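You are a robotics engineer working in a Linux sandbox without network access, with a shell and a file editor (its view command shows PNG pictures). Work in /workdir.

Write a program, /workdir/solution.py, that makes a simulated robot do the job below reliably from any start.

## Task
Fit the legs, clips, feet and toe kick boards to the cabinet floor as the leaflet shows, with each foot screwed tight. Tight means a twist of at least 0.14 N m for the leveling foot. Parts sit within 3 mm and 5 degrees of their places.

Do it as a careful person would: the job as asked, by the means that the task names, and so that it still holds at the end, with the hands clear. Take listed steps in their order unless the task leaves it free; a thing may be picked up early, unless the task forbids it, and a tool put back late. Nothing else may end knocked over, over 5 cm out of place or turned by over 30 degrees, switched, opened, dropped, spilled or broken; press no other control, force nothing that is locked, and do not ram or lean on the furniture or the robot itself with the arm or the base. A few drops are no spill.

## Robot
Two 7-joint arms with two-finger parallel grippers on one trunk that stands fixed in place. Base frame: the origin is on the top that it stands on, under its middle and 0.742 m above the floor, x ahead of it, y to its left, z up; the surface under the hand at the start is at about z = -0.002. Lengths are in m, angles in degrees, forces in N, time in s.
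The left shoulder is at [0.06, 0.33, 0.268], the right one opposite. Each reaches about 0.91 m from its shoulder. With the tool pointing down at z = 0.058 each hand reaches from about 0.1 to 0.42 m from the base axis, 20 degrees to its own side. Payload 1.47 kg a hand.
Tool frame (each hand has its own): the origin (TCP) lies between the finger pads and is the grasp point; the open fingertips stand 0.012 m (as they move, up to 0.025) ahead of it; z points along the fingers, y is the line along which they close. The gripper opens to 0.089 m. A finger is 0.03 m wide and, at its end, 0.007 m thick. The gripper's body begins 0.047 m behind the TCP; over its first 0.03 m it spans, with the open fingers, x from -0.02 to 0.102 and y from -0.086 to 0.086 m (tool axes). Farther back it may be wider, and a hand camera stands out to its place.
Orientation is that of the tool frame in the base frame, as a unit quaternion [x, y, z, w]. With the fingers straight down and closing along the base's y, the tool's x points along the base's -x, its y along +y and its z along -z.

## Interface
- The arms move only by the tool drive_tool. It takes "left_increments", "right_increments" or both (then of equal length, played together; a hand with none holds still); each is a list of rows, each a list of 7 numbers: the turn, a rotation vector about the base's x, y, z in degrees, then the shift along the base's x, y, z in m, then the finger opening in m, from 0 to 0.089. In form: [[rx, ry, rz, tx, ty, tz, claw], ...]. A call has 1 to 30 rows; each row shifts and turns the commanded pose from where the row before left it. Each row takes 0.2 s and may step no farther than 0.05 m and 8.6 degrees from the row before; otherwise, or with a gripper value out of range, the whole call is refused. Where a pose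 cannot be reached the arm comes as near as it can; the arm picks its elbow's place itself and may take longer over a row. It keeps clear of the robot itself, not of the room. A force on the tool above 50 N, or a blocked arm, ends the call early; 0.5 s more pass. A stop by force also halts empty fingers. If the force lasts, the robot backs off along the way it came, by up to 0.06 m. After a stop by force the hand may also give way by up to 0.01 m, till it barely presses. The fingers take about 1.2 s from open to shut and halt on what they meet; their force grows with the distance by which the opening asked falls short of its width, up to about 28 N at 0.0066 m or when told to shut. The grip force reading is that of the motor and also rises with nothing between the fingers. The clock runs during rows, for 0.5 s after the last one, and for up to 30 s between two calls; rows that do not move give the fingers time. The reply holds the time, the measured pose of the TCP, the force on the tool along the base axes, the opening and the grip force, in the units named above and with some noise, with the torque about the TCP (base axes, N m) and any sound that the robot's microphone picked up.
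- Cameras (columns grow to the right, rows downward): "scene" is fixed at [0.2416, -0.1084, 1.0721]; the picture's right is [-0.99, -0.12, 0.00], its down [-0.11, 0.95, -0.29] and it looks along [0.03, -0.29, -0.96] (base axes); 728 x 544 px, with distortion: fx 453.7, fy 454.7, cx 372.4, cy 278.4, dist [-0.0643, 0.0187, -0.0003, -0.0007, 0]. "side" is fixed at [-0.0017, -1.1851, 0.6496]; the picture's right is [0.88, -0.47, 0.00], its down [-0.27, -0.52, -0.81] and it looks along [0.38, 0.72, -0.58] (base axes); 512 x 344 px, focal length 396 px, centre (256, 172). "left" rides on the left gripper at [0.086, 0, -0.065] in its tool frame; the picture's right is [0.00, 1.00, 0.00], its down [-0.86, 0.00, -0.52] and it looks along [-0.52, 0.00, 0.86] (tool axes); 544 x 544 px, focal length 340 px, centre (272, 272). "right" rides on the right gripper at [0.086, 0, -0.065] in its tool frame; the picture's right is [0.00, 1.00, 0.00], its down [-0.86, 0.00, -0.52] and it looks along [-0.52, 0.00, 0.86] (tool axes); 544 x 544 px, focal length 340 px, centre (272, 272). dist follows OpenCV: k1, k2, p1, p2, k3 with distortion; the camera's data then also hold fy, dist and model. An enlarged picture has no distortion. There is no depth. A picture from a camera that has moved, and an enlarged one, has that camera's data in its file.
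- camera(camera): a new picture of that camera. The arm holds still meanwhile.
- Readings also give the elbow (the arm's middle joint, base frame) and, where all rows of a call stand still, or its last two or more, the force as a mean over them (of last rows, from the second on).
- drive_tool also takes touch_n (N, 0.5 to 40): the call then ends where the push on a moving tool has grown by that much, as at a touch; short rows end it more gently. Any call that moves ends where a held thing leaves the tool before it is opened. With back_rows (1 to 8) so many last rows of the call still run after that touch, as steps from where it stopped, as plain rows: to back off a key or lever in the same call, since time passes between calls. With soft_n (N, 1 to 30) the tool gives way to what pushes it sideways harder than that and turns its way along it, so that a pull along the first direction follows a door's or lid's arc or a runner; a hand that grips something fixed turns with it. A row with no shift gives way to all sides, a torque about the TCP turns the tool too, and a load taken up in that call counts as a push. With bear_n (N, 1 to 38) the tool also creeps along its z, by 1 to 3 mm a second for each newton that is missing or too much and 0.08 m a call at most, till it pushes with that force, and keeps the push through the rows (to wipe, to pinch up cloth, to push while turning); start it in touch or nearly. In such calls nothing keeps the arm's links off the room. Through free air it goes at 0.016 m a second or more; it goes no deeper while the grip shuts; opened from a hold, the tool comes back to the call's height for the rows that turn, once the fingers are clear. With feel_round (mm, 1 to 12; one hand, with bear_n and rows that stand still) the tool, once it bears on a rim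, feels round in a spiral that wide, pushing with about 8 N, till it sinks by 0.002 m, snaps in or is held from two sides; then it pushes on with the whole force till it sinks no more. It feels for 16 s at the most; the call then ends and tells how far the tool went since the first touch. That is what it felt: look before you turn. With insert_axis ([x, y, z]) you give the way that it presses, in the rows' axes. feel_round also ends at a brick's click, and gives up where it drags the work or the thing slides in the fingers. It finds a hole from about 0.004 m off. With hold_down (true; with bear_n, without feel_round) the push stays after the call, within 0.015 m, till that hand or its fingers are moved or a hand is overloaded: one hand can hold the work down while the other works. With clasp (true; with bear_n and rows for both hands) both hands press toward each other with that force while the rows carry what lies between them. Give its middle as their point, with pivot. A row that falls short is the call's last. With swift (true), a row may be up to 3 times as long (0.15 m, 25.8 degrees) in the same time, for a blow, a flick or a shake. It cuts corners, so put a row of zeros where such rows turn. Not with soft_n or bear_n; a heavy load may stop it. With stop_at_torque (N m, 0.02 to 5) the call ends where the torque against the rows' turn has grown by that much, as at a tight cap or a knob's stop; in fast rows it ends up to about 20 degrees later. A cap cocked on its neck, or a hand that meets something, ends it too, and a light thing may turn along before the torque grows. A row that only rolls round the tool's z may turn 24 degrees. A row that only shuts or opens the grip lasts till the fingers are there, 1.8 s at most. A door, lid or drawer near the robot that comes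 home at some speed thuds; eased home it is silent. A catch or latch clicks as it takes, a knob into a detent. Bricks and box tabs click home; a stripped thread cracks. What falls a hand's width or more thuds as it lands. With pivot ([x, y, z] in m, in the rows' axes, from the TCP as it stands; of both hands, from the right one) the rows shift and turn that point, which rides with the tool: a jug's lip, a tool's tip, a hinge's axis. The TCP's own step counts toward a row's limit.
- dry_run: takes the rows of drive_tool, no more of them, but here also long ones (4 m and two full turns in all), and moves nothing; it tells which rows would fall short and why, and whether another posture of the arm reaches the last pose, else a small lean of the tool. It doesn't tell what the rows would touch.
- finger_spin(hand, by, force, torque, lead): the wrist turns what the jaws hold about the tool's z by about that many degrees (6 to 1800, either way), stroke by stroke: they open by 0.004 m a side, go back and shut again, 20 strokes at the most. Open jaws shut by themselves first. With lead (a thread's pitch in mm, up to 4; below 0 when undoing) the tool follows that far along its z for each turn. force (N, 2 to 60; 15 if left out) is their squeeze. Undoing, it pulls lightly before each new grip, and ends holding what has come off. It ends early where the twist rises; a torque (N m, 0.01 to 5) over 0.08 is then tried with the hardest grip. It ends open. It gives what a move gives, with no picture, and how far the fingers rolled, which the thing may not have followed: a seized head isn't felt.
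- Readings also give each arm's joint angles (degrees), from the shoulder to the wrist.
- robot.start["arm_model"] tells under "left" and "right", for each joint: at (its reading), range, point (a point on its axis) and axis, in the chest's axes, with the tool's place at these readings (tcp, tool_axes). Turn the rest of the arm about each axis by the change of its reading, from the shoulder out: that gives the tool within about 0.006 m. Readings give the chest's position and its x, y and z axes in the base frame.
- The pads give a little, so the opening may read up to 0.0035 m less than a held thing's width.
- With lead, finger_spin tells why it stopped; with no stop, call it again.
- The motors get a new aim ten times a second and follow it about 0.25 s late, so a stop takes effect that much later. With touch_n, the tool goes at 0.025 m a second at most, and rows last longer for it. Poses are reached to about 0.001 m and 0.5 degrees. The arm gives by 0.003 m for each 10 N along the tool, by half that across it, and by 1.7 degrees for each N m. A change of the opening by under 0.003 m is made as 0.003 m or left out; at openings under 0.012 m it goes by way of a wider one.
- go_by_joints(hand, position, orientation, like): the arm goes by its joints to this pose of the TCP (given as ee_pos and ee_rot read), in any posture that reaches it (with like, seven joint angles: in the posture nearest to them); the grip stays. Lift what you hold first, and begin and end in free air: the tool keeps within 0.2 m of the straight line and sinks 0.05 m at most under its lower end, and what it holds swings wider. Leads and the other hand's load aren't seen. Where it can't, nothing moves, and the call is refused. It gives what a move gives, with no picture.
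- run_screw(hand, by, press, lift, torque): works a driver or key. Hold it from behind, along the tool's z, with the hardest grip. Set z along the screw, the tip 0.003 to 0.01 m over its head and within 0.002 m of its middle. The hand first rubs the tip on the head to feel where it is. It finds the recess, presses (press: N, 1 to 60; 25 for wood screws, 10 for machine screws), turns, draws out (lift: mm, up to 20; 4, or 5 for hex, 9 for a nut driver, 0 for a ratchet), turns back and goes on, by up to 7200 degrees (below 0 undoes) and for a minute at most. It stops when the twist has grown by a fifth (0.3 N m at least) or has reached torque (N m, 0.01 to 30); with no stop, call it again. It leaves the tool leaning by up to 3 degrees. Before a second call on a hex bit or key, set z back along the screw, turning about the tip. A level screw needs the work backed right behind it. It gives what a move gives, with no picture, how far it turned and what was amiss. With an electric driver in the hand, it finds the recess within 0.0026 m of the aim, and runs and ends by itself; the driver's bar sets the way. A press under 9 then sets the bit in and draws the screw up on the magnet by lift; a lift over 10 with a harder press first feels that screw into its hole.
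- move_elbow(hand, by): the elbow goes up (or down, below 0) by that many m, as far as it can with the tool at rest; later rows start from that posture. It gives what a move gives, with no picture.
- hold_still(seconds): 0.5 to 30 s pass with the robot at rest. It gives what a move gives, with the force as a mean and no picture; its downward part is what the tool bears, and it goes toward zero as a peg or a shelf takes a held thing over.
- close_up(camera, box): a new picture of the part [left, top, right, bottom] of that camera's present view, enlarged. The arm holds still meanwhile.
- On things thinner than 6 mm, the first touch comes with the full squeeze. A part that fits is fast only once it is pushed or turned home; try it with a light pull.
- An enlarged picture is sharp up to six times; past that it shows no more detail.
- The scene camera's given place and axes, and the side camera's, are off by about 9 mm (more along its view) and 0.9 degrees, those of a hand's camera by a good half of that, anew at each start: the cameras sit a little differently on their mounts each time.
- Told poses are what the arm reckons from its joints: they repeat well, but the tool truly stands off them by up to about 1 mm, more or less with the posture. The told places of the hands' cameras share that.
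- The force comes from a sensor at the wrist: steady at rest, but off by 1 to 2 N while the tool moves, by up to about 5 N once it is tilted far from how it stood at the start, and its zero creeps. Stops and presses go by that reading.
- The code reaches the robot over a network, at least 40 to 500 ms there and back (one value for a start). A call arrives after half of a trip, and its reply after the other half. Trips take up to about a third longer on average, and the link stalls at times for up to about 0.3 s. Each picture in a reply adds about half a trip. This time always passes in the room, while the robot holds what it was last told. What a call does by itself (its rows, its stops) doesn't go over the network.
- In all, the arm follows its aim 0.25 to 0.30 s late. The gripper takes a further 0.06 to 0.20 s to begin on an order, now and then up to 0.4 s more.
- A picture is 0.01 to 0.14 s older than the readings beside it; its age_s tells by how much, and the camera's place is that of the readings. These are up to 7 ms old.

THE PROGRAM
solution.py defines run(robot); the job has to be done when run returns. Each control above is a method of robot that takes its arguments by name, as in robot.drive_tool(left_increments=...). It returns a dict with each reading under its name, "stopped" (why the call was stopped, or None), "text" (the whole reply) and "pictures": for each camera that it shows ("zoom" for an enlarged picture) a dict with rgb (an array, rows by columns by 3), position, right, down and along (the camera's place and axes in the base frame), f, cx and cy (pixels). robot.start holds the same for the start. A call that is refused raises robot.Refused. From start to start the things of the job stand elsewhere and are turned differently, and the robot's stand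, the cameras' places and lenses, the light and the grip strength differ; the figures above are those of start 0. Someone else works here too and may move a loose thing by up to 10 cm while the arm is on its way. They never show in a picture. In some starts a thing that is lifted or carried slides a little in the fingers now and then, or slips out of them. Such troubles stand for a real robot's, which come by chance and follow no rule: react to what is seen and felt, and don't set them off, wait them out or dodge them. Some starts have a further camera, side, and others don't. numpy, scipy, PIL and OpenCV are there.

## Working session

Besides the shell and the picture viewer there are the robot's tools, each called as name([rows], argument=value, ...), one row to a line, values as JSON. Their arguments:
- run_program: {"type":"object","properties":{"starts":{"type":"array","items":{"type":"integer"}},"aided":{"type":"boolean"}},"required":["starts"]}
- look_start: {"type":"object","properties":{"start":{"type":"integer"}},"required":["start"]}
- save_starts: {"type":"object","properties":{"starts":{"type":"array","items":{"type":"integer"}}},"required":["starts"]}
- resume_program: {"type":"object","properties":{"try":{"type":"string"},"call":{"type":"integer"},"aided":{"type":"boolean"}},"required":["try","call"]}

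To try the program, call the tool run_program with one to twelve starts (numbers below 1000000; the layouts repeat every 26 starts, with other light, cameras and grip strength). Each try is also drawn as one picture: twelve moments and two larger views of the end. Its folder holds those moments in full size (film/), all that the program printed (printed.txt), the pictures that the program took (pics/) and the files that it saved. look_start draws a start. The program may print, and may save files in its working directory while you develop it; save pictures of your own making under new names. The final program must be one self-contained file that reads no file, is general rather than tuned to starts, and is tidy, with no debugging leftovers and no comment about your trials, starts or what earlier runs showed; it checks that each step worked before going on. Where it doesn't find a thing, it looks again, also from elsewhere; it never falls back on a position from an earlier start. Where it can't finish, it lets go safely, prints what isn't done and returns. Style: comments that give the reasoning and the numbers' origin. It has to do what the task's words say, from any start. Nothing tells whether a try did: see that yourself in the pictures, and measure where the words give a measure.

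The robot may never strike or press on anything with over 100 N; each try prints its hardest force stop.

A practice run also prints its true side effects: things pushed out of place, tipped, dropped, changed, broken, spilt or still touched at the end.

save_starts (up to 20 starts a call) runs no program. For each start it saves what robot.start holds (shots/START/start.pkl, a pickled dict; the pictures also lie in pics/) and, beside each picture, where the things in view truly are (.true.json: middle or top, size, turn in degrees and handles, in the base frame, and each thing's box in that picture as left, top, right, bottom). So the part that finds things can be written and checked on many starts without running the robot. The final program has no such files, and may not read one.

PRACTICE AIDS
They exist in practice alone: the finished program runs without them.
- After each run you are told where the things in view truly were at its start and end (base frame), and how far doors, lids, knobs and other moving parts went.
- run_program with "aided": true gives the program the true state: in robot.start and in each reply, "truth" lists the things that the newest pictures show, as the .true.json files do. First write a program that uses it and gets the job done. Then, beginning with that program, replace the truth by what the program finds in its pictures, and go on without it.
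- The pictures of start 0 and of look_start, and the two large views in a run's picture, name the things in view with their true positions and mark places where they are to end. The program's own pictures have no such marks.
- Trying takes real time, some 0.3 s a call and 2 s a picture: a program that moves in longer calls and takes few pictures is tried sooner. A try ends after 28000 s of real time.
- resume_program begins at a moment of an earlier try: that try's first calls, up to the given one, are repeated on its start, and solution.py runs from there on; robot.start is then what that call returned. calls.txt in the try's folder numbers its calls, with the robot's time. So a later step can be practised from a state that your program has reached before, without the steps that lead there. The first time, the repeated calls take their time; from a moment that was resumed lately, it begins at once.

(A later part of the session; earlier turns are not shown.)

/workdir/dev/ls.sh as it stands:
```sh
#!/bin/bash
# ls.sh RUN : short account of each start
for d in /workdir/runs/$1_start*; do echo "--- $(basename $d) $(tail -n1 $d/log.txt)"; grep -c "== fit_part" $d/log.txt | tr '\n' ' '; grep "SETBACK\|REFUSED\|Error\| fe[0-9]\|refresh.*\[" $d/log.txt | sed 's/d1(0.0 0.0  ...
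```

run_program(starts=[10,11,12,14,15,17,18,20,22,24,25,32], aided=true)

```text
start 10: the program ran to its end; ended at 1544 s after 646 calls; force stops 0; side effects: none; picture: runs/029_start10/film.png
truly, at the start (base frame, m): cabinet floor middle [0.286, -0.208, 0.018], turned 86.0 degrees; cabinet leg middle [0.116, -0.167, 0.041], turned 54.0 degrees; toe kick clip middle [0.159, -0.547, 0.005], turned -89.0 degrees; cabinet leg middle [0.386, 0.096, 0.041], turned 121.0 degrees; toe kick clip middle [0.097, -0.438, 0.005], turned 37.0 degrees; cabinet leg middle [0.449, 0.051, 0.041], turned 26.0 degrees; toe kick clip middle [0.319, -0.664, 0.005], turned -38.0 degrees; cabinet leg middle [0.275, 0.167, 0.041], turned 28.0 degrees; toe kick clip middle [0.356, -0.583, 0.005], turned 93.0 degrees; toe kick board middle [0.215, 0.003, 0.048], turned 175.0 degrees; toe kick board middle [0.309, -0.408, 0.048], turned -11.0 degrees; leveling foot middle [-0.001, -0.528, 0.016], turned 89.0 degrees; leveling foot middle [0.248, -0.595, 0.016], turned 8.0 degrees; leveling foot middle [0.186, -0.671, 0.016], turned 147.0 degrees; leveling foot middle [0.398, -0.498, 0.021], turned -93.0 degrees; leaflet middle [0.586, -0.024, 0.131], turned 85.0 degrees
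truly, at the end (base frame, m): cabinet floor middle [0.287, -0.208, 0.018], turned 86.0 degrees; cabinet leg middle [0.228, -0.294, 0.062], turned -6.0 degrees; toe kick clip middle [0.231, -0.113, 0.044], turned -96.0 degrees; cabinet leg middle [0.332, -0.302, 0.062], turned 86.0 degrees; toe kick clip middle [0.218, -0.292, 0.044], turned -96.0 degrees; cabinet leg middle [0.242, -0.114, 0.062], turned -6.0 degrees; toe kick clip middle [0.342, -0.302, 0.044], turned 86.0 degrees; cabinet leg middle [0.346, -0.122, 0.062], turned 85.0 degrees; toe kick clip middle [0.356, -0.123, 0.044], turned 85.0 degrees; toe kick board middle [0.194, -0.201, 0.061], turned -94.0 degrees; toe kick board middle [0.382, -0.215, 0.061], turned 86.0 degrees; leveling foot middle [0.346, -0.122, 0.101], turned 169.0 degrees; leveling foot middle [0.242, -0.114, 0.101], turned 97.0 degrees; leveling foot middle [0.332, -0.302, 0.101], turned -120.0 degrees; leveling foot middle [0.228, -0.294, 0.101], turned -1.0 degrees
All parts are fitted.

start 11: the program ran to its end; ended at 1456 s after 684 calls; force stops 0; side effects: none; picture: runs/029_start11/film.png
truly, at the start (base frame, m): cabinet floor middle [0.313, -0.028, 0.018], turned -81.0 degrees; cabinet leg middle [0.073, 0.059, 0.041], turned -161.0 degrees; toe kick clip middle [0.147, -0.419, 0.005], turned -46.0 degrees; cabinet leg middle [0.192, 0.234, 0.041], turned 36.0 degrees; toe kick clip middle [0.131, -0.498, 0.005], turned -83.0 degrees; cabinet leg middle [0.288, 0.409, 0.041], turned -116.0 degrees; toe kick clip middle [0.41, -0.476, 0.005], turned -64.0 degrees; cabinet leg middle [0.326, 0.25, 0.041], turned 170.0 degrees; toe kick clip middle [0.454, -0.391, 0.005], turned -8.0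 degrees; toe kick board middle [0.295, 0.148, 0.048], turned -179.0 degrees; toe kick board middle [0.353, -0.219, 0.048], turned 5.0 degrees; leveling foot middle [0.312, -0.435, 0.016], turned 9.0 degrees; leveling foot middle [0.153, -0.183, 0.016], turned 3.0 degrees; leveling foot middle [0.289, -0.508, 0.016], turned 120.0 degrees; leveling foot middle [0.373, -0.362, 0.013], turned -67.0 degrees; leaflet middle [0.608, -0.278, 0.131], turned -84.0 degrees
truly, at the end (base frame, m): cabinet floor middle [0.313, -0.027, 0.018], turned -81.0 degrees; cabinet leg middle [0.276, -0.125, 0.062], turned 99.0 degrees; toe kick clip middle [0.237, 0.052, 0.044], turned -81.0 degrees; cabinet leg middle [0.35, 0.07, 0.062], turned -81.0 degrees; toe kick clip middle [0.389, -0.106, 0.045], turned 98.0 degrees; cabinet leg middle [0.379, -0.107, 0.062], turned -82.0 degrees; toe kick clip middle [0.266, -0.126, 0.045], turned -81.0 degrees; cabinet leg middle [0.247, 0.053, 0.062], turned -171.0 degrees; toe kick clip middle [0.36, 0.072, 0.044], turned 99.0 degrees; toe kick board middle [0.295, 0.148, 0.048], turned -179.0 degrees; toe kick board middle [0.353, -0.219, 0.048], turned 5.0 degrees; leveling foot middle [0.32, 0.301, 0.016], turned -35.0 degrees; leveling foot middle [0.379, -0.107, 0.101], turned 18.0 degrees; leveling foot middle [0.289, -0.508, 0.016], turned 120.0 degrees; leveling foot middle [0.373, -0.362, 0.013], turned -67.0 degrees; short black tile middle [0.272, 0.628, 0.003], turned -82.0 degrees
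Not fitted: clip (1 of them), foot (3 of them), board (2 of them).

start 12: the program ran to its end; ended at 1302 s after 563 calls; force stops 0; side effects: none; picture: runs/029_start12/film.png
truly, at the start (base frame, m): cabinet floor middle [0.342, -0.355, 0.016], turned -83.0 degrees; cabinet leg middle [0.147, -0.269, 0.039], turned -149.0 degrees; toe kick clip middle [0.115, -0.593, 0.003], turned 12.0 degrees; cabinet leg middle [0.301, 0.075, 0.039], turned -73.0 degrees; toe kick clip middle [0.347, -0.772, 0.003], turned -12.0 degrees; cabinet leg middle [0.231, -0.043, 0.039], turned -93.0 degrees; toe kick clip middle [0.407, -0.718, 0.003], turned 7.0 degrees; cabinet leg middle [0.08, -0.141, 0.039], turned -155.0 degrees; toe kick clip middle [0.483, -0.695, 0.003], turned -10.0 degrees; toe kick board middle [0.288, -0.15, 0.046], turned 180.0 degrees; toe kick board middle [0.346, -0.53, 0.046], turned 9.0 degrees; leveling foot middle [0.179, -0.451, 0.014], turned -44.0 degrees; leveling foot middle [0.475, -0.788, 0.014], turned 90.0 degrees; leveling foot middle [0.139, -0.814, 0.014], turned 34.0 degrees; leveling foot middle [0.264, -0.768, 0.014], turned 29.0 degrees; leaflet middle [0.568, -0.106, 0.129], turned 96.0 degrees
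truly, at the end (base frame, m): cabinet floor middle [0.342, -0.354, 0.016], turned -83.0 degrees; cabinet leg middle [0.406, -0.436, 0.06], turned -83.0 degrees; toe kick clip middle [0.269, -0.272, 0.043], turned -85.0 degrees; cabinet leg middle [0.383, -0.258, 0.06], turned 6.0 degrees; toe kick clip middle [0.416, -0.435, 0.043], turned 97.0 degrees; cabinet leg middle [0.28, -0.271, 0.06], turned -85.0 degrees; toe kick clip middle [0.393, -0.257, 0.043], turned 96.0 degrees; cabinet leg middle [0.302, -0.449, 0.06], turned 97.0 degrees; toe kick clip middle [0.291, -0.45, 0.043], turned -83.0 degrees; toe kick board middle [0.248, -0.364, 0.059], turned -83.0 degrees; toe kick board middle [0.436, -0.341, 0.059], turned 97.0 degrees; leveling foot middle [0.406, -0.436, 0.099], turned -43.0 degrees; leveling foot middle [0.383, -0.258, 0.099], turned -93.0 degrees; leveling foot middle [0.28, -0.271, 0.099], turned 47.0 degrees; leveling foot middle [0.302, -0.449, 0.099], turned 29.0 degrees
All parts are fitted.

start 14: the program ran to its end; ended at 1758 s after 744 calls; force stops 1, the hardest at 51 N; side effects: none; picture: runs/029_start14/film.png
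truly, at the start (base frame, m): cabinet floor middle [0.352, -0.035, 0.014], turned -88.0 degrees; cabinet leg middle [0.049, 0.124, 0.037], turned 10.0 degrees; toe kick clip middle [0.131, -0.418, 0.001], turned -78.0 degrees; cabinet leg middle [0.344, 0.304, 0.037], turned 158.0 degrees; toe kick clip middle [0.317, -0.422, 0.001], turned 81.0 degrees; cabinet leg middle [0.411, 0.332, 0.037], turned 21.0 degrees; toe kick clip middle [0.251, -0.504, 0.001], turned 158.0 degrees; cabinet leg middle [0.127, 0.164, 0.037], turned 86.0 degrees; toe kick clip middle [0.441, -0.516, 0.001], turned 159.0 degrees; toe kick board middle [0.33, 0.14, 0.044], turned -174.0 degrees; toe kick board middle [0.274, -0.218, 0.044], turned 4.0 degrees; leveling foot middle [0.131, -0.153, 0.012], turned -48.0 degrees; leveling foot middle [0.287, -0.322, 0.017], turned -92.0 degrees; leveling foot middle [0.385, -0.285, 0.009], turned 70.0 degrees; leveling foot middle [0.408, -0.435, 0.012], turned -63.0 degrees; leaflet middle [0.607, -0.281, 0.127], turned -85.0 degrees
truly, at the end (base frame, m): cabinet floor middle [0.349, -0.035, 0.014], turned -89.0 degrees; cabinet leg middle [0.402, -0.125, 0.058], turned 89.0 degrees; toe kick clip middle [0.286, 0.054, 0.04], turned -89.0 degrees; cabinet leg middle [0.296, 0.055, 0.058], turned -179.0 degrees; toe kick clip middle [0.287, -0.126, 0.04], turned -89.0 degrees; cabinet leg middle [0.399, 0.055, 0.058], turned -89.0 degrees; toe kick clip middle [0.41, 0.055, 0.04], turned 91.0 degrees; cabinet leg middle [0.298, -0.125, 0.058], turned -89.0 degrees; toe kick clip middle [0.412, -0.125, 0.041], turned 89.0 degrees; toe kick board middle [0.33, 0.14, 0.044], turned -174.0 degrees; toe kick board middle [0.274, -0.218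, 0.044], turned 4.0 degrees; leveling foot middle [0.402, -0.125, 0.097], turned 83.0 degrees; leveling foot middle [0.287, -0.322, 0.017], turned -92.0 degrees; leveling foot middle [0.385, -0.285, 0.009], turned 70.0 degrees; leveling foot middle [0.308, 0.29, 0.012], turned -81.0 degrees; short brown tile middle [0.186, 0.604, -0.001], turned -90.0 degrees
Not fitted: clip (1 of them), foot (3 of them), board (2 of them).

start 15: the program ran to its end; ended at 1501 s after 666 calls; force stops 0; side effects: none; picture: runs/029_start15/film.png
truly, at the start (base frame, m): cabinet floor middle [0.288, -0.338, 0.018], turned -8.0 degrees; cabinet leg middle [0.07, -0.164, 0.041], turned -49.0 degrees; toe kick clip middle [0.116, -0.702, 0.006], turned -34.0 degrees; cabinet leg middle [0.32, -0.04, 0.041], turned 83.0 degrees; toe kick clip middle [0.37, -0.841, 0.006], turned -22.0 degrees; cabinet leg middle [0.313, 0.083, 0.041], turned 94.0 degrees; toe kick clip middle [0.395, -0.753, 0.006], turned 2.0 degrees; cabinet leg middle [0.374, -0.072, 0.041], turned -170.0 degrees; toe kick clip middle [0.058, -0.781, 0.006], turned -107.0 degrees; toe kick board middle [0.243, -0.046, 0.044], turned 84.0 degrees; toe kick board middle [0.233, -0.503, 0.044], turned 173.0 degrees; leveling foot middle [0.01, -0.529, 0.016], turned -167.0 degrees; leveling foot middle [0.256, -0.822, 0.016], turned 48.0 degrees; leveling foot middle [0.336, -0.643, 0.021], turned -90.0 degrees; leveling foot middle [0.408, -0.643, 0.021], turned -90.0 degrees; leaflet middle [0.582, -0.171, 0.131], turned 86.0 degrees
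truly, at the end (base frame, m): cabinet floor middle [0.322, -0.373, 0.018], turned -8.0 degrees; cabinet leg middle [0.226, -0.412, 0.062], turned 172.0 degrees; toe kick clip middle [0.42, -0.323, 0.045], turned 173.0 degrees; cabinet leg middle [0.419, -0.333, 0.062], turned -97.0 degrees; toe kick clip middle [0.225, -0.423, 0.045], turned -9.0 degrees; cabinet leg middle [0.405, -0.437, 0.062], turned -98.0 degrees; toe kick clip middle [0.242, -0.298, 0.045], turned 172.0 degrees; cabinet leg middle [0.24, -0.309, 0.062], turned 172.0 degrees; toe kick clip middle [0.403, -0.447, 0.045], turned -8.0 degrees; toe kick board middle [0.335, -0.278, 0.062], turned 172.0 degrees; toe kick board middle [0.31, -0.467, 0.062], turned -8.0 degrees; leveling foot middle [0.405, -0.437, 0.101], turned 3.0 degrees; leveling foot middle [0.226, -0.412, 0.102], turned 36.0 degrees; leveling foot middle [0.419, -0.333, 0.101], turned 86.0 degrees; leveling foot middle [0.24, -0.309, 0.101], turned 94.0 degrees; foot holder middle [0.3, -0.643, 0.012], turned -90.0 degrees
All parts are fitted.

start 17: the program ran to its end; ended at 1513 s after 701 calls; force stops 0; side effects: none; picture: runs/029_start17/film.png
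truly, at the start (base frame, m): cabinet floor middle [0.297, -0.338, 0.017], turned -5.0 degrees; cabinet leg middle [0.216, -0.046, 0.04], turned 12.0 degrees; toe kick clip middle [0.446, -0.765, 0.004], turned -12.0 degrees; cabinet leg middle [0.198, -0.16, 0.04], turned -104.0 degrees; toe kick clip middle [0.276, -0.78, 0.004], turned 81.0 degrees; cabinet leg middle [0.318, -0.027, 0.04], turned -140.0 degrees; toe kick clip middle [0.368, -0.716, 0.004], turned 7.0 degrees; cabinet leg middle [0.415, -0.063, 0.04], turned -74.0 degrees; toe kick clip middle [0.294, -0.703, 0.004], turned 174.0 degrees; toe kick board middle [0.294, 0.096, 0.042], turned -26.0 degrees; toe kick board middle [0.318, -0.538, 0.047], turned -4.0 degrees; leveling foot middle [0.159, -0.726, 0.015], turned 16.0 degrees; leveling foot middle [0.074, -0.657, 0.015], turned -131.0 degrees; leveling foot middle [0.439, -0.653, 0.012], turned 74.0 degrees; leveling foot middle [0.057, -0.462, 0.015], turned -170.0 degrees; leaflet middle [0.559, -0.106, 0.13], turned 93.0 degrees
truly, at the end (base frame, m): cabinet floor middle [0.317, -0.336, 0.017], turned -6.0 degrees; cabinet leg middle [0.411, -0.293, 0.061], turned 173.0 degrees; toe kick clip middle [0.234, -0.265, 0.044], turned 173.0 degrees; cabinet leg middle [0.401, -0.397, 0.061], turned -6.0 degrees; toe kick clip middle [0.413, -0.283, 0.044], turned 173.0 degrees; cabinet leg middle [0.232, -0.275, 0.061], turned 83.0 degrees; toe kick clip middle [0.4, -0.408, 0.043], turned -7.0 degrees; cabinet leg middle [0.222, -0.379, 0.061], turned -7.0 degrees; toe kick clip middle [0.221, -0.389, 0.044], turned -7.0 degrees; toe kick board middle [0.326, -0.241, 0.06], turned 174.0 degrees; toe kick board middle [0.306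, -0.429, 0.06], turned -6.0 degrees; leveling foot middle [0.411, -0.293, 0.1], turned -173.0 degrees; leveling foot middle [0.222, -0.379, 0.1], turned -143.0 degrees; leveling foot middle [0.232, -0.275, 0.1], turned -8.0 degrees; leveling foot middle [0.401, -0.397, 0.1], turned -1.0 degrees
All parts are fitted.

start 18: the program ran to its end; ended at 1592 s after 655 calls; force stops 0; side effects: none; picture: runs/029_start18/film.png
truly, at the start (base frame, m): cabinet floor middle [0.302, 0.002, 0.013], turned -83.0 degrees; cabinet leg middle [0.172, 0.347, 0.036], turned -51.0 degrees; toe kick clip middle [0.274, -0.447, 0.0], turned 17.0 degrees; cabinet leg middle [0.31, 0.321, 0.036], turned 92.0 degrees; toe kick clip middle [0.337, -0.395, 0.0], turned 5.0 degrees; cabinet leg middle [0.414, 0.275, 0.036], turned 96.0 degrees; toe kick clip middle [0.398, -0.476, 0.0], turned 159.0 degrees; cabinet leg middle [0.21, 0.294, 0.036], turned 81.0 degrees; toe kick clip middle [0.147, -0.439, 0.0], turned -111.0 degrees; toe kick board middle [0.278, 0.194, 0.043], turned -172.0 degrees; toe kick board middle [0.363, -0.181, 0.043], turned 11.0 degrees; leveling foot middle [0.197, -0.326, 0.011], turned -16.0 degrees; leveling foot middle [0.425, -0.264, 0.008], turned -2.0 degrees; leveling foot middle [0.139, -0.105, 0.011], turned -114.0 degrees; leveling foot middle [0.463, -0.388, 0.011], turned -36.0 degrees; foot holder middle [0.378, -0.31, 0.006], turned -81.0 degrees
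truly, at the end (base frame, m): cabinet floor middle [0.305, 0.001, 0.013], turned -83.0 degrees; cabinet leg middle [0.368, -0.082, 0.057], turned -175.0 degrees; toe kick clip middle [0.254, -0.096, 0.039], turned -85.0 degrees; cabinet leg middle [0.264, -0.095, 0.057], turned -175.0 degrees; toe kick clip middle [0.355, 0.098, 0.04], turned 97.0 degrees; cabinet leg middle [0.345, 0.097, 0.057], turned 97.0 degrees; toe kick clip middle [0.152, -0.111, 0.024], turned 92.0 degrees; cabinet leg middle [0.135, -0.111, 0.014], turned -28.0 degrees; toe kick clip middle [0.378, -0.081, 0.04], turned 95.0 degrees; toe kick board middle [0.265, 0.281, 0.014], turned -172.0 degrees; toe kick board middle [0.363, -0.181, 0.043], turned 11.0 degrees; leveling foot middle [0.264, -0.095, 0.096], turned -16.0 degrees; leveling foot middle [0.084, -0.114, 0.015], turned -88.0 degrees; leveling foot middle [0.368, -0.082, 0.096], turned -158.0 degrees; leveling foot middle [0.345, 0.097, 0.096], turned 158.0 degrees; short black tile middle [0.28, 0.658, -0.002], turned -82.0 degrees
Not fitted: leg (1 of them), clip (1 of them), foot (1 of them), board (2 of them).

start 20: the program ran to its end; ended at 1658 s after 737 calls; force stops 0; side effects: none; picture: runs/029_start20/film.png
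truly, at the start (base frame, m): cabinet floor middle [0.33, -0.058, 0.015], turned -91.0 degrees; cabinet leg middle [0.124, 0.198, 0.038], turned 84.0 degrees; toe kick clip middle [0.147, -0.451, 0.003], turned -128.0 degrees; cabinet leg middle [0.165, 0.135, 0.038], turned -150.0 degrees; toe kick clip middle [0.244, -0.433, 0.003], turned 16.0 degrees; cabinet leg middle [0.41, 0.327, 0.038], turned 92.0 degrees; toe kick clip middle [0.087, -0.076, 0.003], turned -99.0 degrees; cabinet leg middle [0.288, 0.372, 0.038], turned 174.0 degrees; toe kick clip middle [0.399, -0.501, 0.003], turned 20.0 degrees; toe kick board middle [0.3, 0.196, 0.046], turned 175.0 degrees; toe kick board middle [0.255, -0.239, 0.046], turned -7.0 degrees; leveling foot middle [0.018, -0.222, 0.013], turned 19.0 degrees; leveling foot middle [0.231, -0.526, 0.013], turned 122.0 degrees; leveling foot middle [0.346, -0.416, 0.013], turned 158.0 degrees; leveling foot middle [0.337, -0.294, 0.018], turned 2.0 degrees; leaflet middle [0.562, 0.151, 0.129], turned 89.0 degrees
truly, at the end (base frame, m): cabinet floor middle [0.331, -0.057, 0.015], turned -91.0 degrees; cabinet leg middle [0.277, -0.147, 0.059], turned 89.0 degrees; toe kick clip middle [0.267, -0.146, 0.042], turned -91.0 degrees; cabinet leg middle [0.381, -0.148, 0.059], turned -2.0 degrees; toe kick clip middle [0.27, 0.034, 0.042], turned -91.0 degrees; cabinet leg middle [0.28, 0.033, 0.059], turned -1.0 degrees; toe kick clip middle [0.392, -0.148, 0.042], turned 88.0 degrees; cabinet leg middle [0.384, 0.032, 0.059], turned -93.0 degrees; toe kick clip middle [0.395, 0.032, 0.042], turned 87.0 degrees; toe kick board middle [0.426, -0.06, 0.059], turned 89.0 degrees; toe kick board middle [0.237, -0.057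, 0.059], turned -91.0 degrees; leveling foot middle [0.381, -0.148, 0.099], turned 178.0 degrees; leveling foot middle [0.277, -0.147, 0.099], turned 124.0 degrees; leveling foot middle [0.384, 0.032, 0.099], turned -104.0 degrees; leveling foot middle [0.28, 0.033, 0.099], turned -165.0 degrees; short brown tile middle [0.201, 0.613, 0.001], turned -94.0 degrees
All parts are fitted.

start 22: the program ran to its end; ended at 1674 s after 653 calls; force stops 0; side effects: none; picture: runs/029_start22/film.png
truly, at the start (base frame, m): cabinet floor middle [0.274, -0.116, 0.018], turned -165.0 degrees; cabinet leg middle [0.254, 0.224, 0.041], turned -99.0 degrees; toe kick clip middle [0.113, -0.468, 0.005], turned -147.0 degrees; cabinet leg middle [0.454, 0.018, 0.041], turned -40.0 degrees; toe kick clip middle [0.353, -0.49, 0.005], turned 43.0 degrees; cabinet leg middle [0.322, 0.21, 0.041], turned 116.0 degrees; toe kick clip middle [0.371, -0.591, 0.005], turned -67.0 degrees; cabinet leg middle [0.072, -0.083, 0.041], turned 82.0 degrees; toe kick clip middle [0.26, -0.498, 0.005], turned 22.0 degrees; toe kick board middle [0.321, 0.088, 0.048], turned -173.0 degrees; toe kick board middle [0.368, -0.291, 0.048], turned 0.0 degrees; leveling foot middle [0.184, -0.405, 0.016], turned 168.0 degrees; leveling foot middle [0.286, -0.585, 0.016], turned 24.0 degrees; leveling foot middle [0.476, -0.492, 0.016], turned -34.0 degrees; leveling foot middle [0.476, -0.372, 0.021], turned -80.0 degrees; board stand middle [0.32, 0.095, 0.007], turned 7.0 degrees
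truly, at the end (base frame, m): cabinet floor middle [0.275, -0.116, 0.018], turned -165.0 degrees; cabinet leg middle [0.375, -0.143, 0.062], turned -77.0 degrees; toe kick clip middle [0.378, -0.153, 0.045], turned 13.0 degrees; cabinet leg middle [0.174, -0.089, 0.062], turned -166.0 degrees; toe kick clip middle [0.204, -0.199, 0.045], turned 13.0 degrees; cabinet leg middle [0.348, -0.042, 0.062], turned 105.0 degrees; toe kick clip middle [0.172, -0.079, 0.045], turned -165.0 degrees; cabinet leg middle [0.201, -0.189, 0.062], turned 13.0 degrees; toe kick clip middle [0.345, -0.032, 0.045], turned -166.0 degrees; toe kick board middle [0.25, -0.025, 0.061], turned -165.0 degrees; toe kick board middle [0.39, -0.255, 0.015], turned -1.0 degrees; leveling foot middle [0.375, -0.143, 0.101], turned -5.0 degrees; leveling foot middle [0.201, -0.189, 0.101], turned 33.0 degrees; leveling foot middle [0.174, -0.089, 0.101], turned -53.0 degrees; leveling foot middle [0.348, -0.042, 0.101], turned 19.0 degrees; short brown tile middle [0.181, 0.525, 0.003], turned -88.0 degrees
Not fitted: board (1 of them).

start 24: the program ran to its end; ended at 1422 s after 618 calls; force stops 0; side effects: none; picture: runs/029_start24/film.png
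truly, at the start (base frame, m): cabinet floor middle [0.292, -0.318, 0.017], turned 94.0 degrees; cabinet leg middle [0.224, 0.026, 0.04], turned -141.0 degrees; toe kick clip middle [-0.003, -0.688, 0.005], turned 152.0 degrees; cabinet leg middle [0.361, 0.106, 0.04], turned 68.0 degrees; toe kick clip middle [0.268, -0.689, 0.005], turned -22.0 degrees; cabinet leg middle [0.156, -0.014, 0.04], turned -166.0 degrees; toe kick clip middle [0.094, -0.564, 0.005], turned 3.0 degrees; cabinet leg middle [0.328, 0.009, 0.04], turned 169.0 degrees; toe kick clip middle [0.354, -0.78, 0.005], turned 60.0 degrees; toe kick board middle [0.29, -0.115, 0.048], turned 170.0 degrees; toe kick board middle [0.282, -0.496, 0.048], turned -6.0 degrees; leveling foot middle [0.236, -0.601, 0.02], turned -103.0 degrees; leveling foot middle [0.23, -0.771, 0.015], turned -57.0 degrees; leveling foot middle [0.009, -0.504, 0.015], turned 2.0 degrees; leveling foot middle [0.325, -0.57, 0.012], turned -153.0 degrees; leaflet middle [0.571, -0.13, 0.13], turned 84.0 degrees
truly, at the end (base frame, m): cabinet floor middle [0.256, -0.295, 0.017], turned 94.0 degrees; cabinet leg middle [0.21, -0.388, 0.061], turned -87.0 degrees; toe kick clip middle [0.187, -0.209, 0.044], turned -88.0 degrees; cabinet leg middle [0.302, -0.202, 0.061], turned 93.0 degrees; toe kick clip middle [0.325, -0.381, 0.044], turned 93.0 degrees; cabinet leg middle [0.198, -0.209, 0.061], turned 2.0 degrees; toe kick clip middle [0.312, -0.201, 0.044], turned 93.0 degrees; cabinet leg middle [0.314, -0.381, 0.061], turned -177.0 degrees; toe kick clip middle [0.2, -0.389, 0.044], turned -87.0 degrees; toe kick board middle [0.162, -0.301, 0.061], turned -86.0 degrees; toe kick board middle [0.35, -0.289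, 0.061], turned 94.0 degrees; leveling foot middle [0.21, -0.388, 0.1], turned -78.0 degrees; leveling foot middle [0.302, -0.202, 0.1], turned 31.0 degrees; leveling foot middle [0.314, -0.381, 0.1], turned 178.0 degrees; leveling foot middle [0.198, -0.209, 0.1], turned 143.0 degrees; foot holder middle [0.271, -0.603, 0.011], turned -96.0 degrees
All parts are fitted.

start 25: the program did not end by itself; ended at 139 s after 92 calls; force stops 0; side effects: none; picture: runs/029_start25/film.png
truly, at the start (base frame, m): cabinet floor middle [0.301, -0.181, 0.016], turned -101.0 degrees; cabinet leg middle [0.093, -0.064, 0.039], turned 132.0 degrees; toe kick clip middle [0.064, -0.603, 0.003], turned 89.0 degrees; cabinet leg middle [0.087, 0.17, 0.039], turned -65.0 degrees; toe kick clip middle [0.015, -0.475, 0.003], turned -169.0 degrees; cabinet leg middle [0.339, 0.128, 0.039], turned 32.0 degrees; toe kick clip middle [0.159, -0.633, 0.003], turned -9.0 degrees; cabinet leg middle [0.422, -0.009, 0.039], turned 129.0 degrees; toe kick clip middle [0.357, -0.643, 0.003], turned 30.0 degrees; toe kick board middle [0.284, 0.241, 0.041], turned -3.0 degrees; toe kick board middle [0.247, -0.428, 0.041], turned -5.0 degrees; leveling foot middle [0.27, -0.597, 0.014], turned 132.0 degrees; leveling foot middle [0.035, -0.132, 0.014], turned 19.0 degrees; leveling foot middle [0.292, -0.509, 0.019], turned -92.0 degrees; leveling foot middle [0.364, -0.512, 0.019], turned -92.0 degrees; leaflet middle [0.561, -0.003, 0.129], turned 85.0 degrees
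truly, at the end (base frame, m): cabinet floor middle [0.301, -0.181, 0.016], turned -101.0 degrees; cabinet leg middle [0.093, -0.064, 0.039], turned 132.0 degrees; toe kick clip middle [0.064, -0.603, 0.003], turned 89.0 degrees; cabinet leg middle [0.087, 0.17, 0.039], turned -65.0 degrees; toe kick clip middle [0.015, -0.475, 0.003], turned -169.0 degrees; cabinet leg middle [0.339, 0.128, 0.039], turned 32.0 degrees; toe kick clip middle [0.159, -0.633, 0.003], turned -9.0 degrees; cabinet leg middle [0.422, -0.009, 0.039], turned 129.0 degrees; toe kick clip middle [0.357, -0.643, 0.003], turned 30.0 degrees; toe kick board middle [0.284, 0.241, 0.041], turned -3.0 degrees; toe kick board middle [0.247, -0.428, 0.041], turned -5.0 degrees; leveling foot middle [0.27, -0.597, 0.014], turned 132.0 degrees; leveling foot middle [0.035, -0.132, 0.014], turned 19.0 degrees; leveling foot middle [0.292, -0.509, 0.019], turned -92.0 degrees; leveling foot middle [0.364, -0.512, 0.019], turned -92.0 degrees; board stand middle [0.311, 0.018, 0.005], turned -5.0 degrees

start 32: the program ran to its end; ended at 368 s after 178 calls; force stops 0; side effects: none; picture: runs/029_start32/film.png
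truly, at the start (base frame, m): cabinet floor middle [0.373, -0.313, 0.019], turned -85.0 degrees; cabinet leg middle [0.145, -0.06, 0.042], turned -62.0 degrees; toe kick clip middle [0.221, -0.796, 0.007], turned -30.0 degrees; cabinet leg middle [0.279, 0.089, 0.042], turned -28.0 degrees; toe kick clip middle [0.316, -0.742, 0.007], turned 140.0 degrees; cabinet leg middle [0.087, -0.238, 0.042], turned -145.0 degrees; toe kick clip middle [0.133, -0.522, 0.007], turned -101.0 degrees; cabinet leg middle [0.096, -0.132, 0.042], turned 118.0 degrees; toe kick clip middle [0.435, -0.787, 0.007], turned 68.0 degrees; toe kick board middle [0.339, -0.15, 0.05], turned -173.0 degrees; toe kick board middle [0.38, -0.555, 0.05], turned -3.0 degrees; leveling foot middle [0.147, -0.447, 0.017], turned -112.0 degrees; leveling foot middle [0.456, -0.709, 0.017], turned 97.0 degrees; leveling foot middle [0.16, -0.717, 0.017], turned 25.0 degrees; leveling foot middle [0.491, -0.627, 0.022], turned -85.0 degrees; leaflet middle [0.588, -0.116, 0.132], turned 95.0 degrees
truly, at the end (base frame, m): cabinet floor middle [0.373, -0.313, 0.019], turned -85.0 degrees; cabinet leg middle [0.328, -0.407, 0.063], turned 5.0 degrees; toe kick clip middle [0.221, -0.796, 0.007], turned -30.0 degrees; cabinet leg middle [0.432, -0.398, 0.063], turned 5.0 degrees; toe kick clip middle [0.316, -0.742, 0.007], turned 140.0 degrees; cabinet leg middle [0.087, -0.238, 0.042], turned -145.0 degrees; toe kick clip middle [0.133, -0.522, 0.007], turned -101.0 degrees; cabinet leg middle [0.417, -0.218, 0.063], turned -175.0 degrees; toe kick clip middle [0.435, -0.787, 0.007], turned 68.0 degrees; toe kick board middle [0.339, -0.15, 0.05], turned -173.0 degrees; toe kick board middle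 [0.38, -0.555, 0.05], turned -3.0 degrees; leveling foot middle [0.147, -0.447, 0.017], turned -112.0 degrees; leveling foot middle [0.456, -0.709, 0.017], turned 97.0 degrees; leveling foot middle [0.16, -0.717, 0.017], turned 25.0 degrees; leveling foot middle [0.491, -0.627, 0.022], turned -85.0 degrees
Not fitted: leg (1 of them), clip (4 of them), foot (4 of them), board (2 of them).
```

```bash
cd /workdir; N=7 W=170 dev/ls.sh 029
```

```text
--- 029_start10  646 1543.3 end real 2191 cpu 111
15  238  513.3 !! SETBACK a clip is not where it was
 251  537.2   refresh 4 views; gone clip[349.7 140.4 -1.3|-0.3 t0.0] new clip[266.3 155.7 -1.3|-0.6 t0.0]
 312  698.4 !! SETBACK a clip is not seen in its place
All parts are fitted.
--- 029_start11  684 1456.2 end real 1996 cpu 185
10  102  167.4 REFUSED go_by_joints it found no way there; nothing moved from -15.4 -57.6 2.0 161.4 -13.3 89.3 132.1 to -65.9 -1.9 17.3 116.2 11.2 82.9 -150.8 w 30.0
 102  167.4 !! SETBACK go_by_joints was refused: it found no way there; nothing moved
 103  167.4 REFUSED go_by_joints it found no way there; nothing moved from -15.4 -57.6 2.0 161.4 -13.3 89.3 132.1 to -74.4 -3.6 19.7 113.9 18.6 84.9 -140.0 w 30.0
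 103  167.4 !! SETBACK go_by_joints was refused: it found no way there; nothing moved
 104  167.4 REFUSED go_by_joints it found no way there; nothing moved from -15.4 -57.6 2.0 161.4 -13.3 89.3 132.1 to -61.9 -11.1 20.2 123.3 16.3 91.6 -140.1 w 30.0
 104  167.4 !! SETBACK go_by_joints was refused: it found no way there; nothing moved
 105  167.4 REFUSED go_by_joints it found no way there; nothing moved from -15.4 -57.6 2.0 161.4 -13.3 89.3 132.1 to -64.3 2.5 16.7 111.4 6.5 85.1 -143.9 w 30.0
Not fitted: clip (1 of them), foot (3 of them), board (2 of them).
--- 029_start12  563 1301.6 end real 1928 cpu 93
14  139  272.5    r  be12 fe4 [382.6 -258.5 92.2|97.2 t0.2] F -0.2 0.1 0.7 T0.00 w30.0 STOP stopped in row 1 (right hand): it sank and bears again, or i .. s held from two s
All parts are fitted.
--- 029_start14  744 1757.4 end real 2218 cpu 195
12  106  199.7 !! SETBACK a leg slipped out of the fingers
 119  221.3   refresh 4 views; gone new leg[210.5 156.8 8.9|-1.4 t90.0]
 157  341.1    l  be12 fe4 [297.1 52.9 89.4|90.8 t0.3] F 3.4 3.5 5.1 T-0.04 w30.0 
 224  519.4 !! SETBACK a leg is not seen in its place
 266  620.5 !! SETBACK a clip is not where it was
 279  646.0   refresh 4 views; gone clip[246.6 -514.5 -6.1|68.3 t0.0] new clip[331.1 -506.6 -6.1|82.6 t0.0]
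 323  765.7 !! SETBACK a clip is not seen in its place
Not fitted: clip (1 of them), foot (3 of them), board (2 of them).
--- 029_start15  666 1500.9 end real 2078 cpu 93
14   93  161.8 !! SETBACK a cabinet floor is not where it was
 280  621.7 !! SETBACK a clip is not seen in its place
All parts are fitted.
--- 029_start17  701 1513.2 end real 2161 cpu 107
15  182  358.8 !! SETBACK a clip is not where it was
 195  381.2   refresh 4 views; gone clip[448.2 -753.8 -2.1|-101.8 t0.0] new clip[374.4 -783.4 -2.1|-90.1 t0.0]
 260  542.9 !! SETBACK a clip is not seen in its place
 294  622.4 !! SETBACK a clip is not seen in its place
All parts are fitted.
--- 029_start18  655 1592.2 end real 2198 cpu 143
12  142  288.2 REFUSED go_by_joints it found no way there; nothing moved from -31.6 8.7 11.0 88.3 15.9 113.8 6.1 to -56.4 52.9 -9.3 26.3 30.3 126.5 -140.7 w 29.9
 142  288.2 !! SETBACK go_by_joints was refused: it found no way there; nothing moved
 143  288.2 REFUSED go_by_joints it found no way there; nothing moved from -31.6 8.7 11.0 88.3 15.9 113.8 6.1 to -59.1 54.7 -3.3 24.4 30.9 111.4 -139.3 w 29.9
 143  288.2 !! SETBACK go_by_joints was refused: it found no way there; nothing moved
 152  315.9    l  be12 fe4 [370.4 -104.0 92.7|96.7 t45.5] F -0.3 -0.4 1.4 T-0.02 w29.9 STOP stopped in row 1 (left hand): it sank and bears again, or is ..  held from two
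 219  485.1    r  be12 fe4 [264.3 -94.1 118.7|-172.9 t1.3] F -0.2 -1.1 -0.7 T0.01 w40.0 STOP stopped in row 1 (right hand): it sank and bears again, or i .. s held from t
 488 1199.8    r  be12 fe4 [251.9 85.6 140.9|-171.0 t33.8] F -0.2 -2.2 7.2 T-0.09 w43.2 
Not fitted: leg (1 of them), clip (1 of them), foot (1 of them), board (2 of them).
--- 029_start20  737 1658.3 end real 2345 cpu 142
17  210  416.9 REFUSED go_by_joints it found no way there; nothing moved from -90.6 -50.1 39.6 158.4 17.2 87.8 145.4 to 2.6 -19.2 24.9 136.6 18.5 84.6 -160.2 w 40.0
 210  416.9 !! SETBACK go_by_joints was refused: it found no way there; nothing moved
 250  518.4 !! SETBACK a clip is not where it was
 263  540.6   refresh 4 views; gone clip[395.4 -490.9 -3.6|-69.8 t0.0] new clip[332.5 -511.9 -3.6|-61.2 t0.0]
 531 1172.2 !! SETBACK it is not clear how the foot lies in the fingers
 552 1217.2 !! SETBACK a foot is not where it was
 565 1237.3   refresh 4 views; gone foot[329.9 -490.0 -3.6|45.0 t0.0] new foot[332.7 -485.7 31.4|-168.2 t0.0]
All parts are fitted.
--- 029_start22  653 1673.3 end real 2276 cpu 143
17  209  468.4 !! SETBACK a clip slipped out of the fingers
 223  495.9   refresh 4 views; gone new clip[248.4 -479.8 -1.2|-67.1 t0.0]
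 250  571.3 !! SETBACK a clip is not where it was
 263  596.7   refresh 4 views; gone clip[380.5 -586.7 -1.2|-156.9 t0.0] new clip[401.4 -533.3 -1.2|-153.1 t0.0]
 503 1272.3 !! SETBACK a foot slipped out of the fingers
 516 1296.1   refresh 4 views; gone new foot[473.7 -488.5 2.6|-52.1 t51.0]
 614 1565.5 !! SETBACK a board slipped out of the fingers
Not fitted: board (1 of them).
--- 029_start24  618 1422.4 end real 1945 cpu 94
14   89  137.6 !! SETBACK a cabinet floor is not where it was
 591 1367.5 REFUSED go_by_joints it found no way there; nothing moved from -0.3 -15.8 28.6 129.8 17.0 76.9 30.8 to 49.3 -65.0 -1.0 125.1 -1.1 82.2 -17.0 w 12.0
 591 1367.5 !! SETBACK go_by_joints was refused: it found no way there; nothing moved
All parts are fitted.
--- 029_start25   92  138.8    r d1(0.0 0.0 0.0 0.0)  [300.3 -180.3 178.7|79.4 t0.3] F 0.1 -0.2 -0.2 T-0.01 w88.9 
0 --- 029_start32  178  367.4 end real 833 cpu 92
3  140  277.3 !! SETBACK a leg is not seen in its place
 152  297.0 !! SETBACK no leg can be found and reached
 164  326.7 !! SETBACK no leg can be found and reached
 176  354.9 !! SETBACK no leg can be found and reached
Not fitted: leg (1 of them), clip (4 of them), foot (4 of them), board (2 of them).
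```

```bash
cd /workdir; free -m | head -2; cat runs/029_start25/printed.txt | tail -3; dmesg 2>/dev/null | tail -3; for s in 11 14 18 22; do echo "-- $s"; grep "SETBACK\|refresh.*\[\|== [fms][iol]" runs/029_start$s/log.txt | grep -v "was refused" | sed 's/ !! SETBACK/!/; s/\.[0-9]//g; s/  */ /g' | cut -c1-125 | awk '$1>'$([ $s = 22 ] && echo 590 || echo 250) | head -32; done
```

```text
               total        used        free      shared  buff/cache   available
Mem:            3984         345        3334          13         536        3639
-- 11
 258 519 == fit_part right clip[455 -382 -1|-98 t0] g0 [90 -52 39|-90 t0]
 280 574 == move_aside right clip[154 -413 -1|-136 t0] g70 [312 302 -1|45 t0]
 294 607! the hand has no room at the clip
 312 649 == fit_part left clip[316 298 -1|90 t0] g0 [90 52 39|90 t0]
 337 711 == fit_part right foot[153 -184 -2|-0 t0] g1 [-90 -52 86|0 t0]
 360 763 == finish right foot[380 -108 88|99 t0] g0 [-90 -52 86|0 t0]
 405 879 == fit_part right foot[313 -437 -2|0 t1] g0 [-90 52 86|0 t0]
 421 930! a foot did not go in
 441 971 refresh 4 views; gone clip[351 69 38|9 t0] new
 492 1061! no clip can be found and reached
 555 1180! no clip can be found and reached
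 618 1304! no clip can be found and reached
 681 1432! no clip can be found and reached
-- 14
 261 606 == fit_part right clip[247 -514 -6|68 t0] g0 [-90 52 39|90 t0]
 266 620! a clip is not where it was
 279 646 refresh 4 views; gone clip[246 -514 -6|68 t0] new clip[331 -506 -6|82 t0]
 279 646 == fit_part right clip[306 -419 -6|-8 t0] g0 [-90 52 39|90 t0]
 300 707 == fit_part right clip[331 -506 -6|82 t0] g0 [90 -52 39|-90 t0]
 323 765! a clip is not seen in its place
 335 787 == move_aside right clip[141 -415 -6|-168 t0] g10 [312 292 -6|45 t0]
 356 843 == fit_part left clip[312 292 -6|45 t0] g0 [90 52 39|90 t0]
 383 910! a clip is not seen in its place
 395 931 == fit_part right foot[131 -152 -6|11 t0] g0 [-90 -52 86|0 t0]
 418 992 == finish right foot[401 -124 88|90 t0] g0 [-90 -52 86|0 t0]
 462 1109 == fit_part right foot[408 -435 -6|11 t1] g0 [-90 52 86|0 t0]
 481 1176! a foot did not go in
 501 1219 refresh 4 views; gone clip[399 56 32|0 t0] new
 552 1318! no clip can be found and reached
 615 1461! no clip can be found and reached
 678 1597! no clip can be found and reached
 741 1731! no clip can be found and reached
-- 18
 269 617 == fit_part right foot[138 -105 -6|11 t0] g0 [-90 -52 86|0 t0]
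 289 667 == finish right foot[366 -81 91|97 t0] g0 [-90 -52 86|0 t0]
 334 788 == fit_part right foot[197 -326 -6|11 t0] g2 [-90 52 86|0 t0]
 352 832 == finish right foot[264 -94 91|97 t0] g0 [-90 52 86|0 t0]
 397 950 == fit_part right foot[462 -388 -6|-0 t1] g0 [90 -52 86|0 t0]
 416 995 == finish left foot[344 97 88|97 t0] g0 [90 -52 86|0 t0]
 468 1132 == fit_part right foot[426 -278 -2|94 t51] g3 [90 52 86|0 t0]
 488 1199! a foot did not go in
 508 1237 refresh 4 views; gone board[277 201 -1|-172 t0] board stand[277 200 -6|7 t0] clip[241 84 32|-173 t0] new board[271 
 559 1341 refresh 19 views; gone leg[242 83 15|97 t0] foot[319 359 -2|-135 t51] new leg[238 345 12|-171 t88] clip[253 355 13|
 559 1341 == move_aside left leg[238 345 12|-171 t88] g21 [79 -140 8|45 t90]
 574 1404! the hand has no room at the leg
 598 1453 == move_aside right leg[155 -110 16|5 t85] g11 [379 -500 8|45 t90]
 608 1481! a leg is not where it was
 621 1503 refresh 4 views; gone leg[157 -110 16|5 t85] new leg[92 -113 14|-1 t88]
 621 1503 == move_aside right leg[92 -113 14|-1 t88] g12 [379 -500 8|45 t90]
 628 1529! the fingers shut to 40 mm on a leg
 642 1554 == move_aside right leg[92 -113 14|-1 t88] g12 [379 -500 8|45 t90]
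 650 1580! the fingers shut to 40 mm on a leg
-- 22
 602 1534 == fit_part right board[367 -297 3|-0 t0] g0 [0 -101 18|0 t0]
 614 1565! a board slipped out of the fingers
 627 1587 refresh 4 views; gone board stand[367 -297 -1|-180 t0] new board[389 -209 22|178 t90]
 627 1587! no board can be found and reached
 639 1624! no board can be found and reached
 651 1656! no board can be found and reached
```

```bash
cd /workdir && cat > dev/lg.sh <<'E'
#!/bin/bash
# lg.sh 029_11 from to
awk -v a=$2 -v b=$3 '$1>=a && $1<=b' /workdir/runs/${1/_/_start}/log.txt | sed 's/  */ /g; s/STOP stopped in row \([0-9]*\) ([a-z]* hand): /S\1 /; s/the force on the tool change.*//; s/-0\.0 /0 /g; s/\b0\.0 /0 /g' | cut -d' ' -f2,4- | cut -c1-${W:-140}
E
chmod +x dev/lg.sh; dev/lg.sh 029_11 414 428; echo; dev/lg.sh 029_14 474 482; echo; dev/lg.sh 029_18 480 496
```

```text
414 r go [276.0 -123.9 275.9|-170.8 t0.2] F 0.1 -0.4 -0.3 T0.01 w43.9 
416 hold m0.52 slid 2.9 step 1.1 0.1 -2.6 -0.2 true-est -0.2 -0.6 -1.3 tilt 2
416 confirm cabinet floor True m0.82 step 0 -0.2 0 0 0 0.1 true-est -0.9 0.6 -0.3 tilt 0
417 r d20(0.4 1.7 -0.5 -98.0) to5 [278.3 -124.4 177.3|-170.4 t0.1] F -0.1 -0.4 -0.2 T0.01 w43.9 
418 hold m0.53 slid 0 step 0 0 0 0 true-est -0.1 -0.5 -1.6 tilt 2
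418 confirm cabinet floor True m0.79 step -0.3 0.3 0 0 0 0.1 true-est -0.6 0.3 -0.3 tilt 0
418 == set_in right [276.8 -124.7 84.8|-170.5 t0.0]
419 r d5(-0.2 -0.3 -0.1 -22.3) to5 [278.1 -124.6 155.1|-170.4 t0.5] F -0.1 -0.3 -0.3 T0.01 w43.9 
420 r d18(-0.2 -0.1 0.1 -17.1) to8 [278.7 -124.3 151.4|-170.4 t0.5] F -0.1 -0.3 0.5 T0.01 w43.9 S10 
421 r d1(0 0 0 0.0) be12 fe4 [276.5 -127.5 151.0|-170.5 t0.2] F 1.7 -1.6 9.7 T0.00 w43.9 
421 !! SETBACK a foot did not go in
422 r d4(0 0 0 42.4) [273.7 -128.4 189.1|-170.6 t0.6] F 0.1 -0.5 -0.4 T0.01 w43.9 
422 == set_down right [319.9 300.0 -1.2|0 t0.0]
423 r go [319.0 300.3 184.4|0 t0.2] F -0.2 -0.1 -0.1 T0.02 w43.9 
425 r d27(0 0.1 -0.1 -131.7) to4 [319.0 299.9 51.9|0.1 t0.2] F -0.2 -0.4 -0.1 T0.02 w43.9 
426 r d8(-0.1 -0.2 0.2 -11.9) to2.5 [319.2 300.3 44.6|0.1 t0.2] F -0.3 -0.6 0.4 T0.01 w43.9 S8 
427 r d1(0 0 0 0.0) [319.2 300.3 44.6|0.1 t0.2] F -0.3 -0.4 -0.1 T0.02 w59.7 
428 r d6(-0.1 -0.4 -0.2 139.4) [318.0 299.2 184.4|0 t0.3] F -0.3 -0.4 0 T0.01 w59.7 

474 r go [299.6 -125.7 270.2|-179.3 t2.2] F -0.2 0.3 -0.4 T0.01 w43.7 
476 hold m0.54 slid 1.7 step -0.7 0 1.1 -1.4 true-est 1.0 -0.5 -1.0 tilt 2
476 confirm cabinet floor True m0.80 step -0.4 -0.6 0 0 0 0.1 true-est 0.5 0.2 0.6 tilt 0
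477 r d19(0.1 0.1 -0.3 -93.7) to5 [299.8 -125.7 177.4|-179.4 t1.2] F -0.2 0.5 -0.6 T0.01 w43.7 
478 hold m0.53 slid 0.1 step -0.1 0 0 0 true-est 1.2 -0.6 -1.3 tilt 1
478 confirm cabinet floor True m0.78 step 0.6 0.3 0 0 0 0.1 true-est -0.1 -0.2 0.6 tilt 0
478 == set_in right [298.1 -125.6 79.9|-179.2 t0.0]
479 r d5(0.3 0.5 -0.1 -23.9) to5 [300.0 -125.4 153.7|-178.9 t0.6] F -0.3 0.4 -0.5 T0.01 w43.7 
480 r d18(-0.3 0.3 -0.4 -17.2) to8 [300.4 -125.2 149.9|-178.9 t0.6] F -0.7 0.2 0.2 T0.02 w43.7 S9 
481 r d1(0 0 0 0.0) be12 fe4 [297.7 -124.6 149.2|-179.4 t0.9] F -0.7 -1.4 9.1 T0.01 w43.7 
481 !! SETBACK a foot did not go in
482 r d4(0 0 0 42.7) [296.8 -125.4 188.0|-179.4 t0.6] F -0.2 0.3 -0.7 T0.01 w43.7 
482 == set_down right [309.9 290.0 -6.1|0 t0.0]

480 r d8(0 0 0 140.0) [423.8 -247.7 172.7|93.7 t21.2] F -0.1 -0.5 -0.2 T0.00 w43.2 
481 r go [250.7 84.2 267.9|-172.8 t30.2] F 0.3 -0.7 0.3 T-0.06 w43.2 
483 hold m0.61 slid 2.4 step -1.4 0.4 0.3 -3.3 true-est -1.2 -0.5 0.9 tilt 0
483 confirm cabinet floor True m0.73 step 0.7 0.8 0 0 0 0 true-est -1.2 0.1 -0.3 tilt 0
484 r d20(0.2 1.2 0.4 -95.3) to5 [252.1 83.9 171.8|-172.5 t33.4] F 0 -0.7 -0.3 T-0.06 w43.2 
485 hold m0.58 slid 0.1 step -0.1 0.1 0 0 true-est -1.1 0 1.4 tilt 3
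485 confirm cabinet floor True m0.81 step -0.2 0.2 0 0 0 0.1 true-est -1.0 -0.1 -0.3 tilt 0
485 == set_in right [241.6 83.7 79.8|-172.7 t0.0]
486 r d5(-0.2 -0.6 0.6 -21.2) to5 [252.5 84.2 151.1|-172.8 t32.9] F 0.4 -0.7 0 T-0.06 w43.2 
487 r d18(0.2 -1.0 0.3 -17.5) to8 [252.2 84.9 141.5|-173.0 t33.2] F 0.3 -0.9 0.8 T-0.07 w43.2 S15 
488 r d1(0 0 0 0.0) be12 fe4 [251.9 85.6 140.9|-171.0 t33.8] F -0.2 -2.2 7.2 T-0.09 w43.2 
488 !! SETBACK a foot did not go in
489 r d4(0 0 0 48.0) [251.3 84.3 186.0|-171.8 t33.3] F 0.1 -0.8 -0.9 T-0.08 w43.2 
489 == set_down right [319.6 359.6 -2.4|-135.0 t51.0]
490 r go [436.7 97.1 236.4|-175.7 t11.1] F -0.4 -0.3 -0.8 T0.00 w43.2 
491 r go [300.7 337.9 174.8|-135.1 t17.6] F 0 -0.5 -0.9 T0.01 w43.7 
493 r d27(0 -1.2 0.7 -132.2) to4 [300.5 338.0 130.0|-135.0 t17.5] F 0 -0.5 0.1 T0.01 w43.7 S11 
494 r d1(0 0 0 0.0) [298.8 338.5 129.7|-135.0 t17.9] F 0 -0.4 0.1 T0.01 w59.1 
495 r d2(0 0.4 0.1 44.4) [299.0 338.7 174.5|-135.1 t17.6] F -0.5 -0.3 -0.7 T-0.01 w59.1 
496 r go [484.1 119.6 332.0|-158.0 t10.8] F -0.3 -0.8 0.1 T0.00 w59.1 
```

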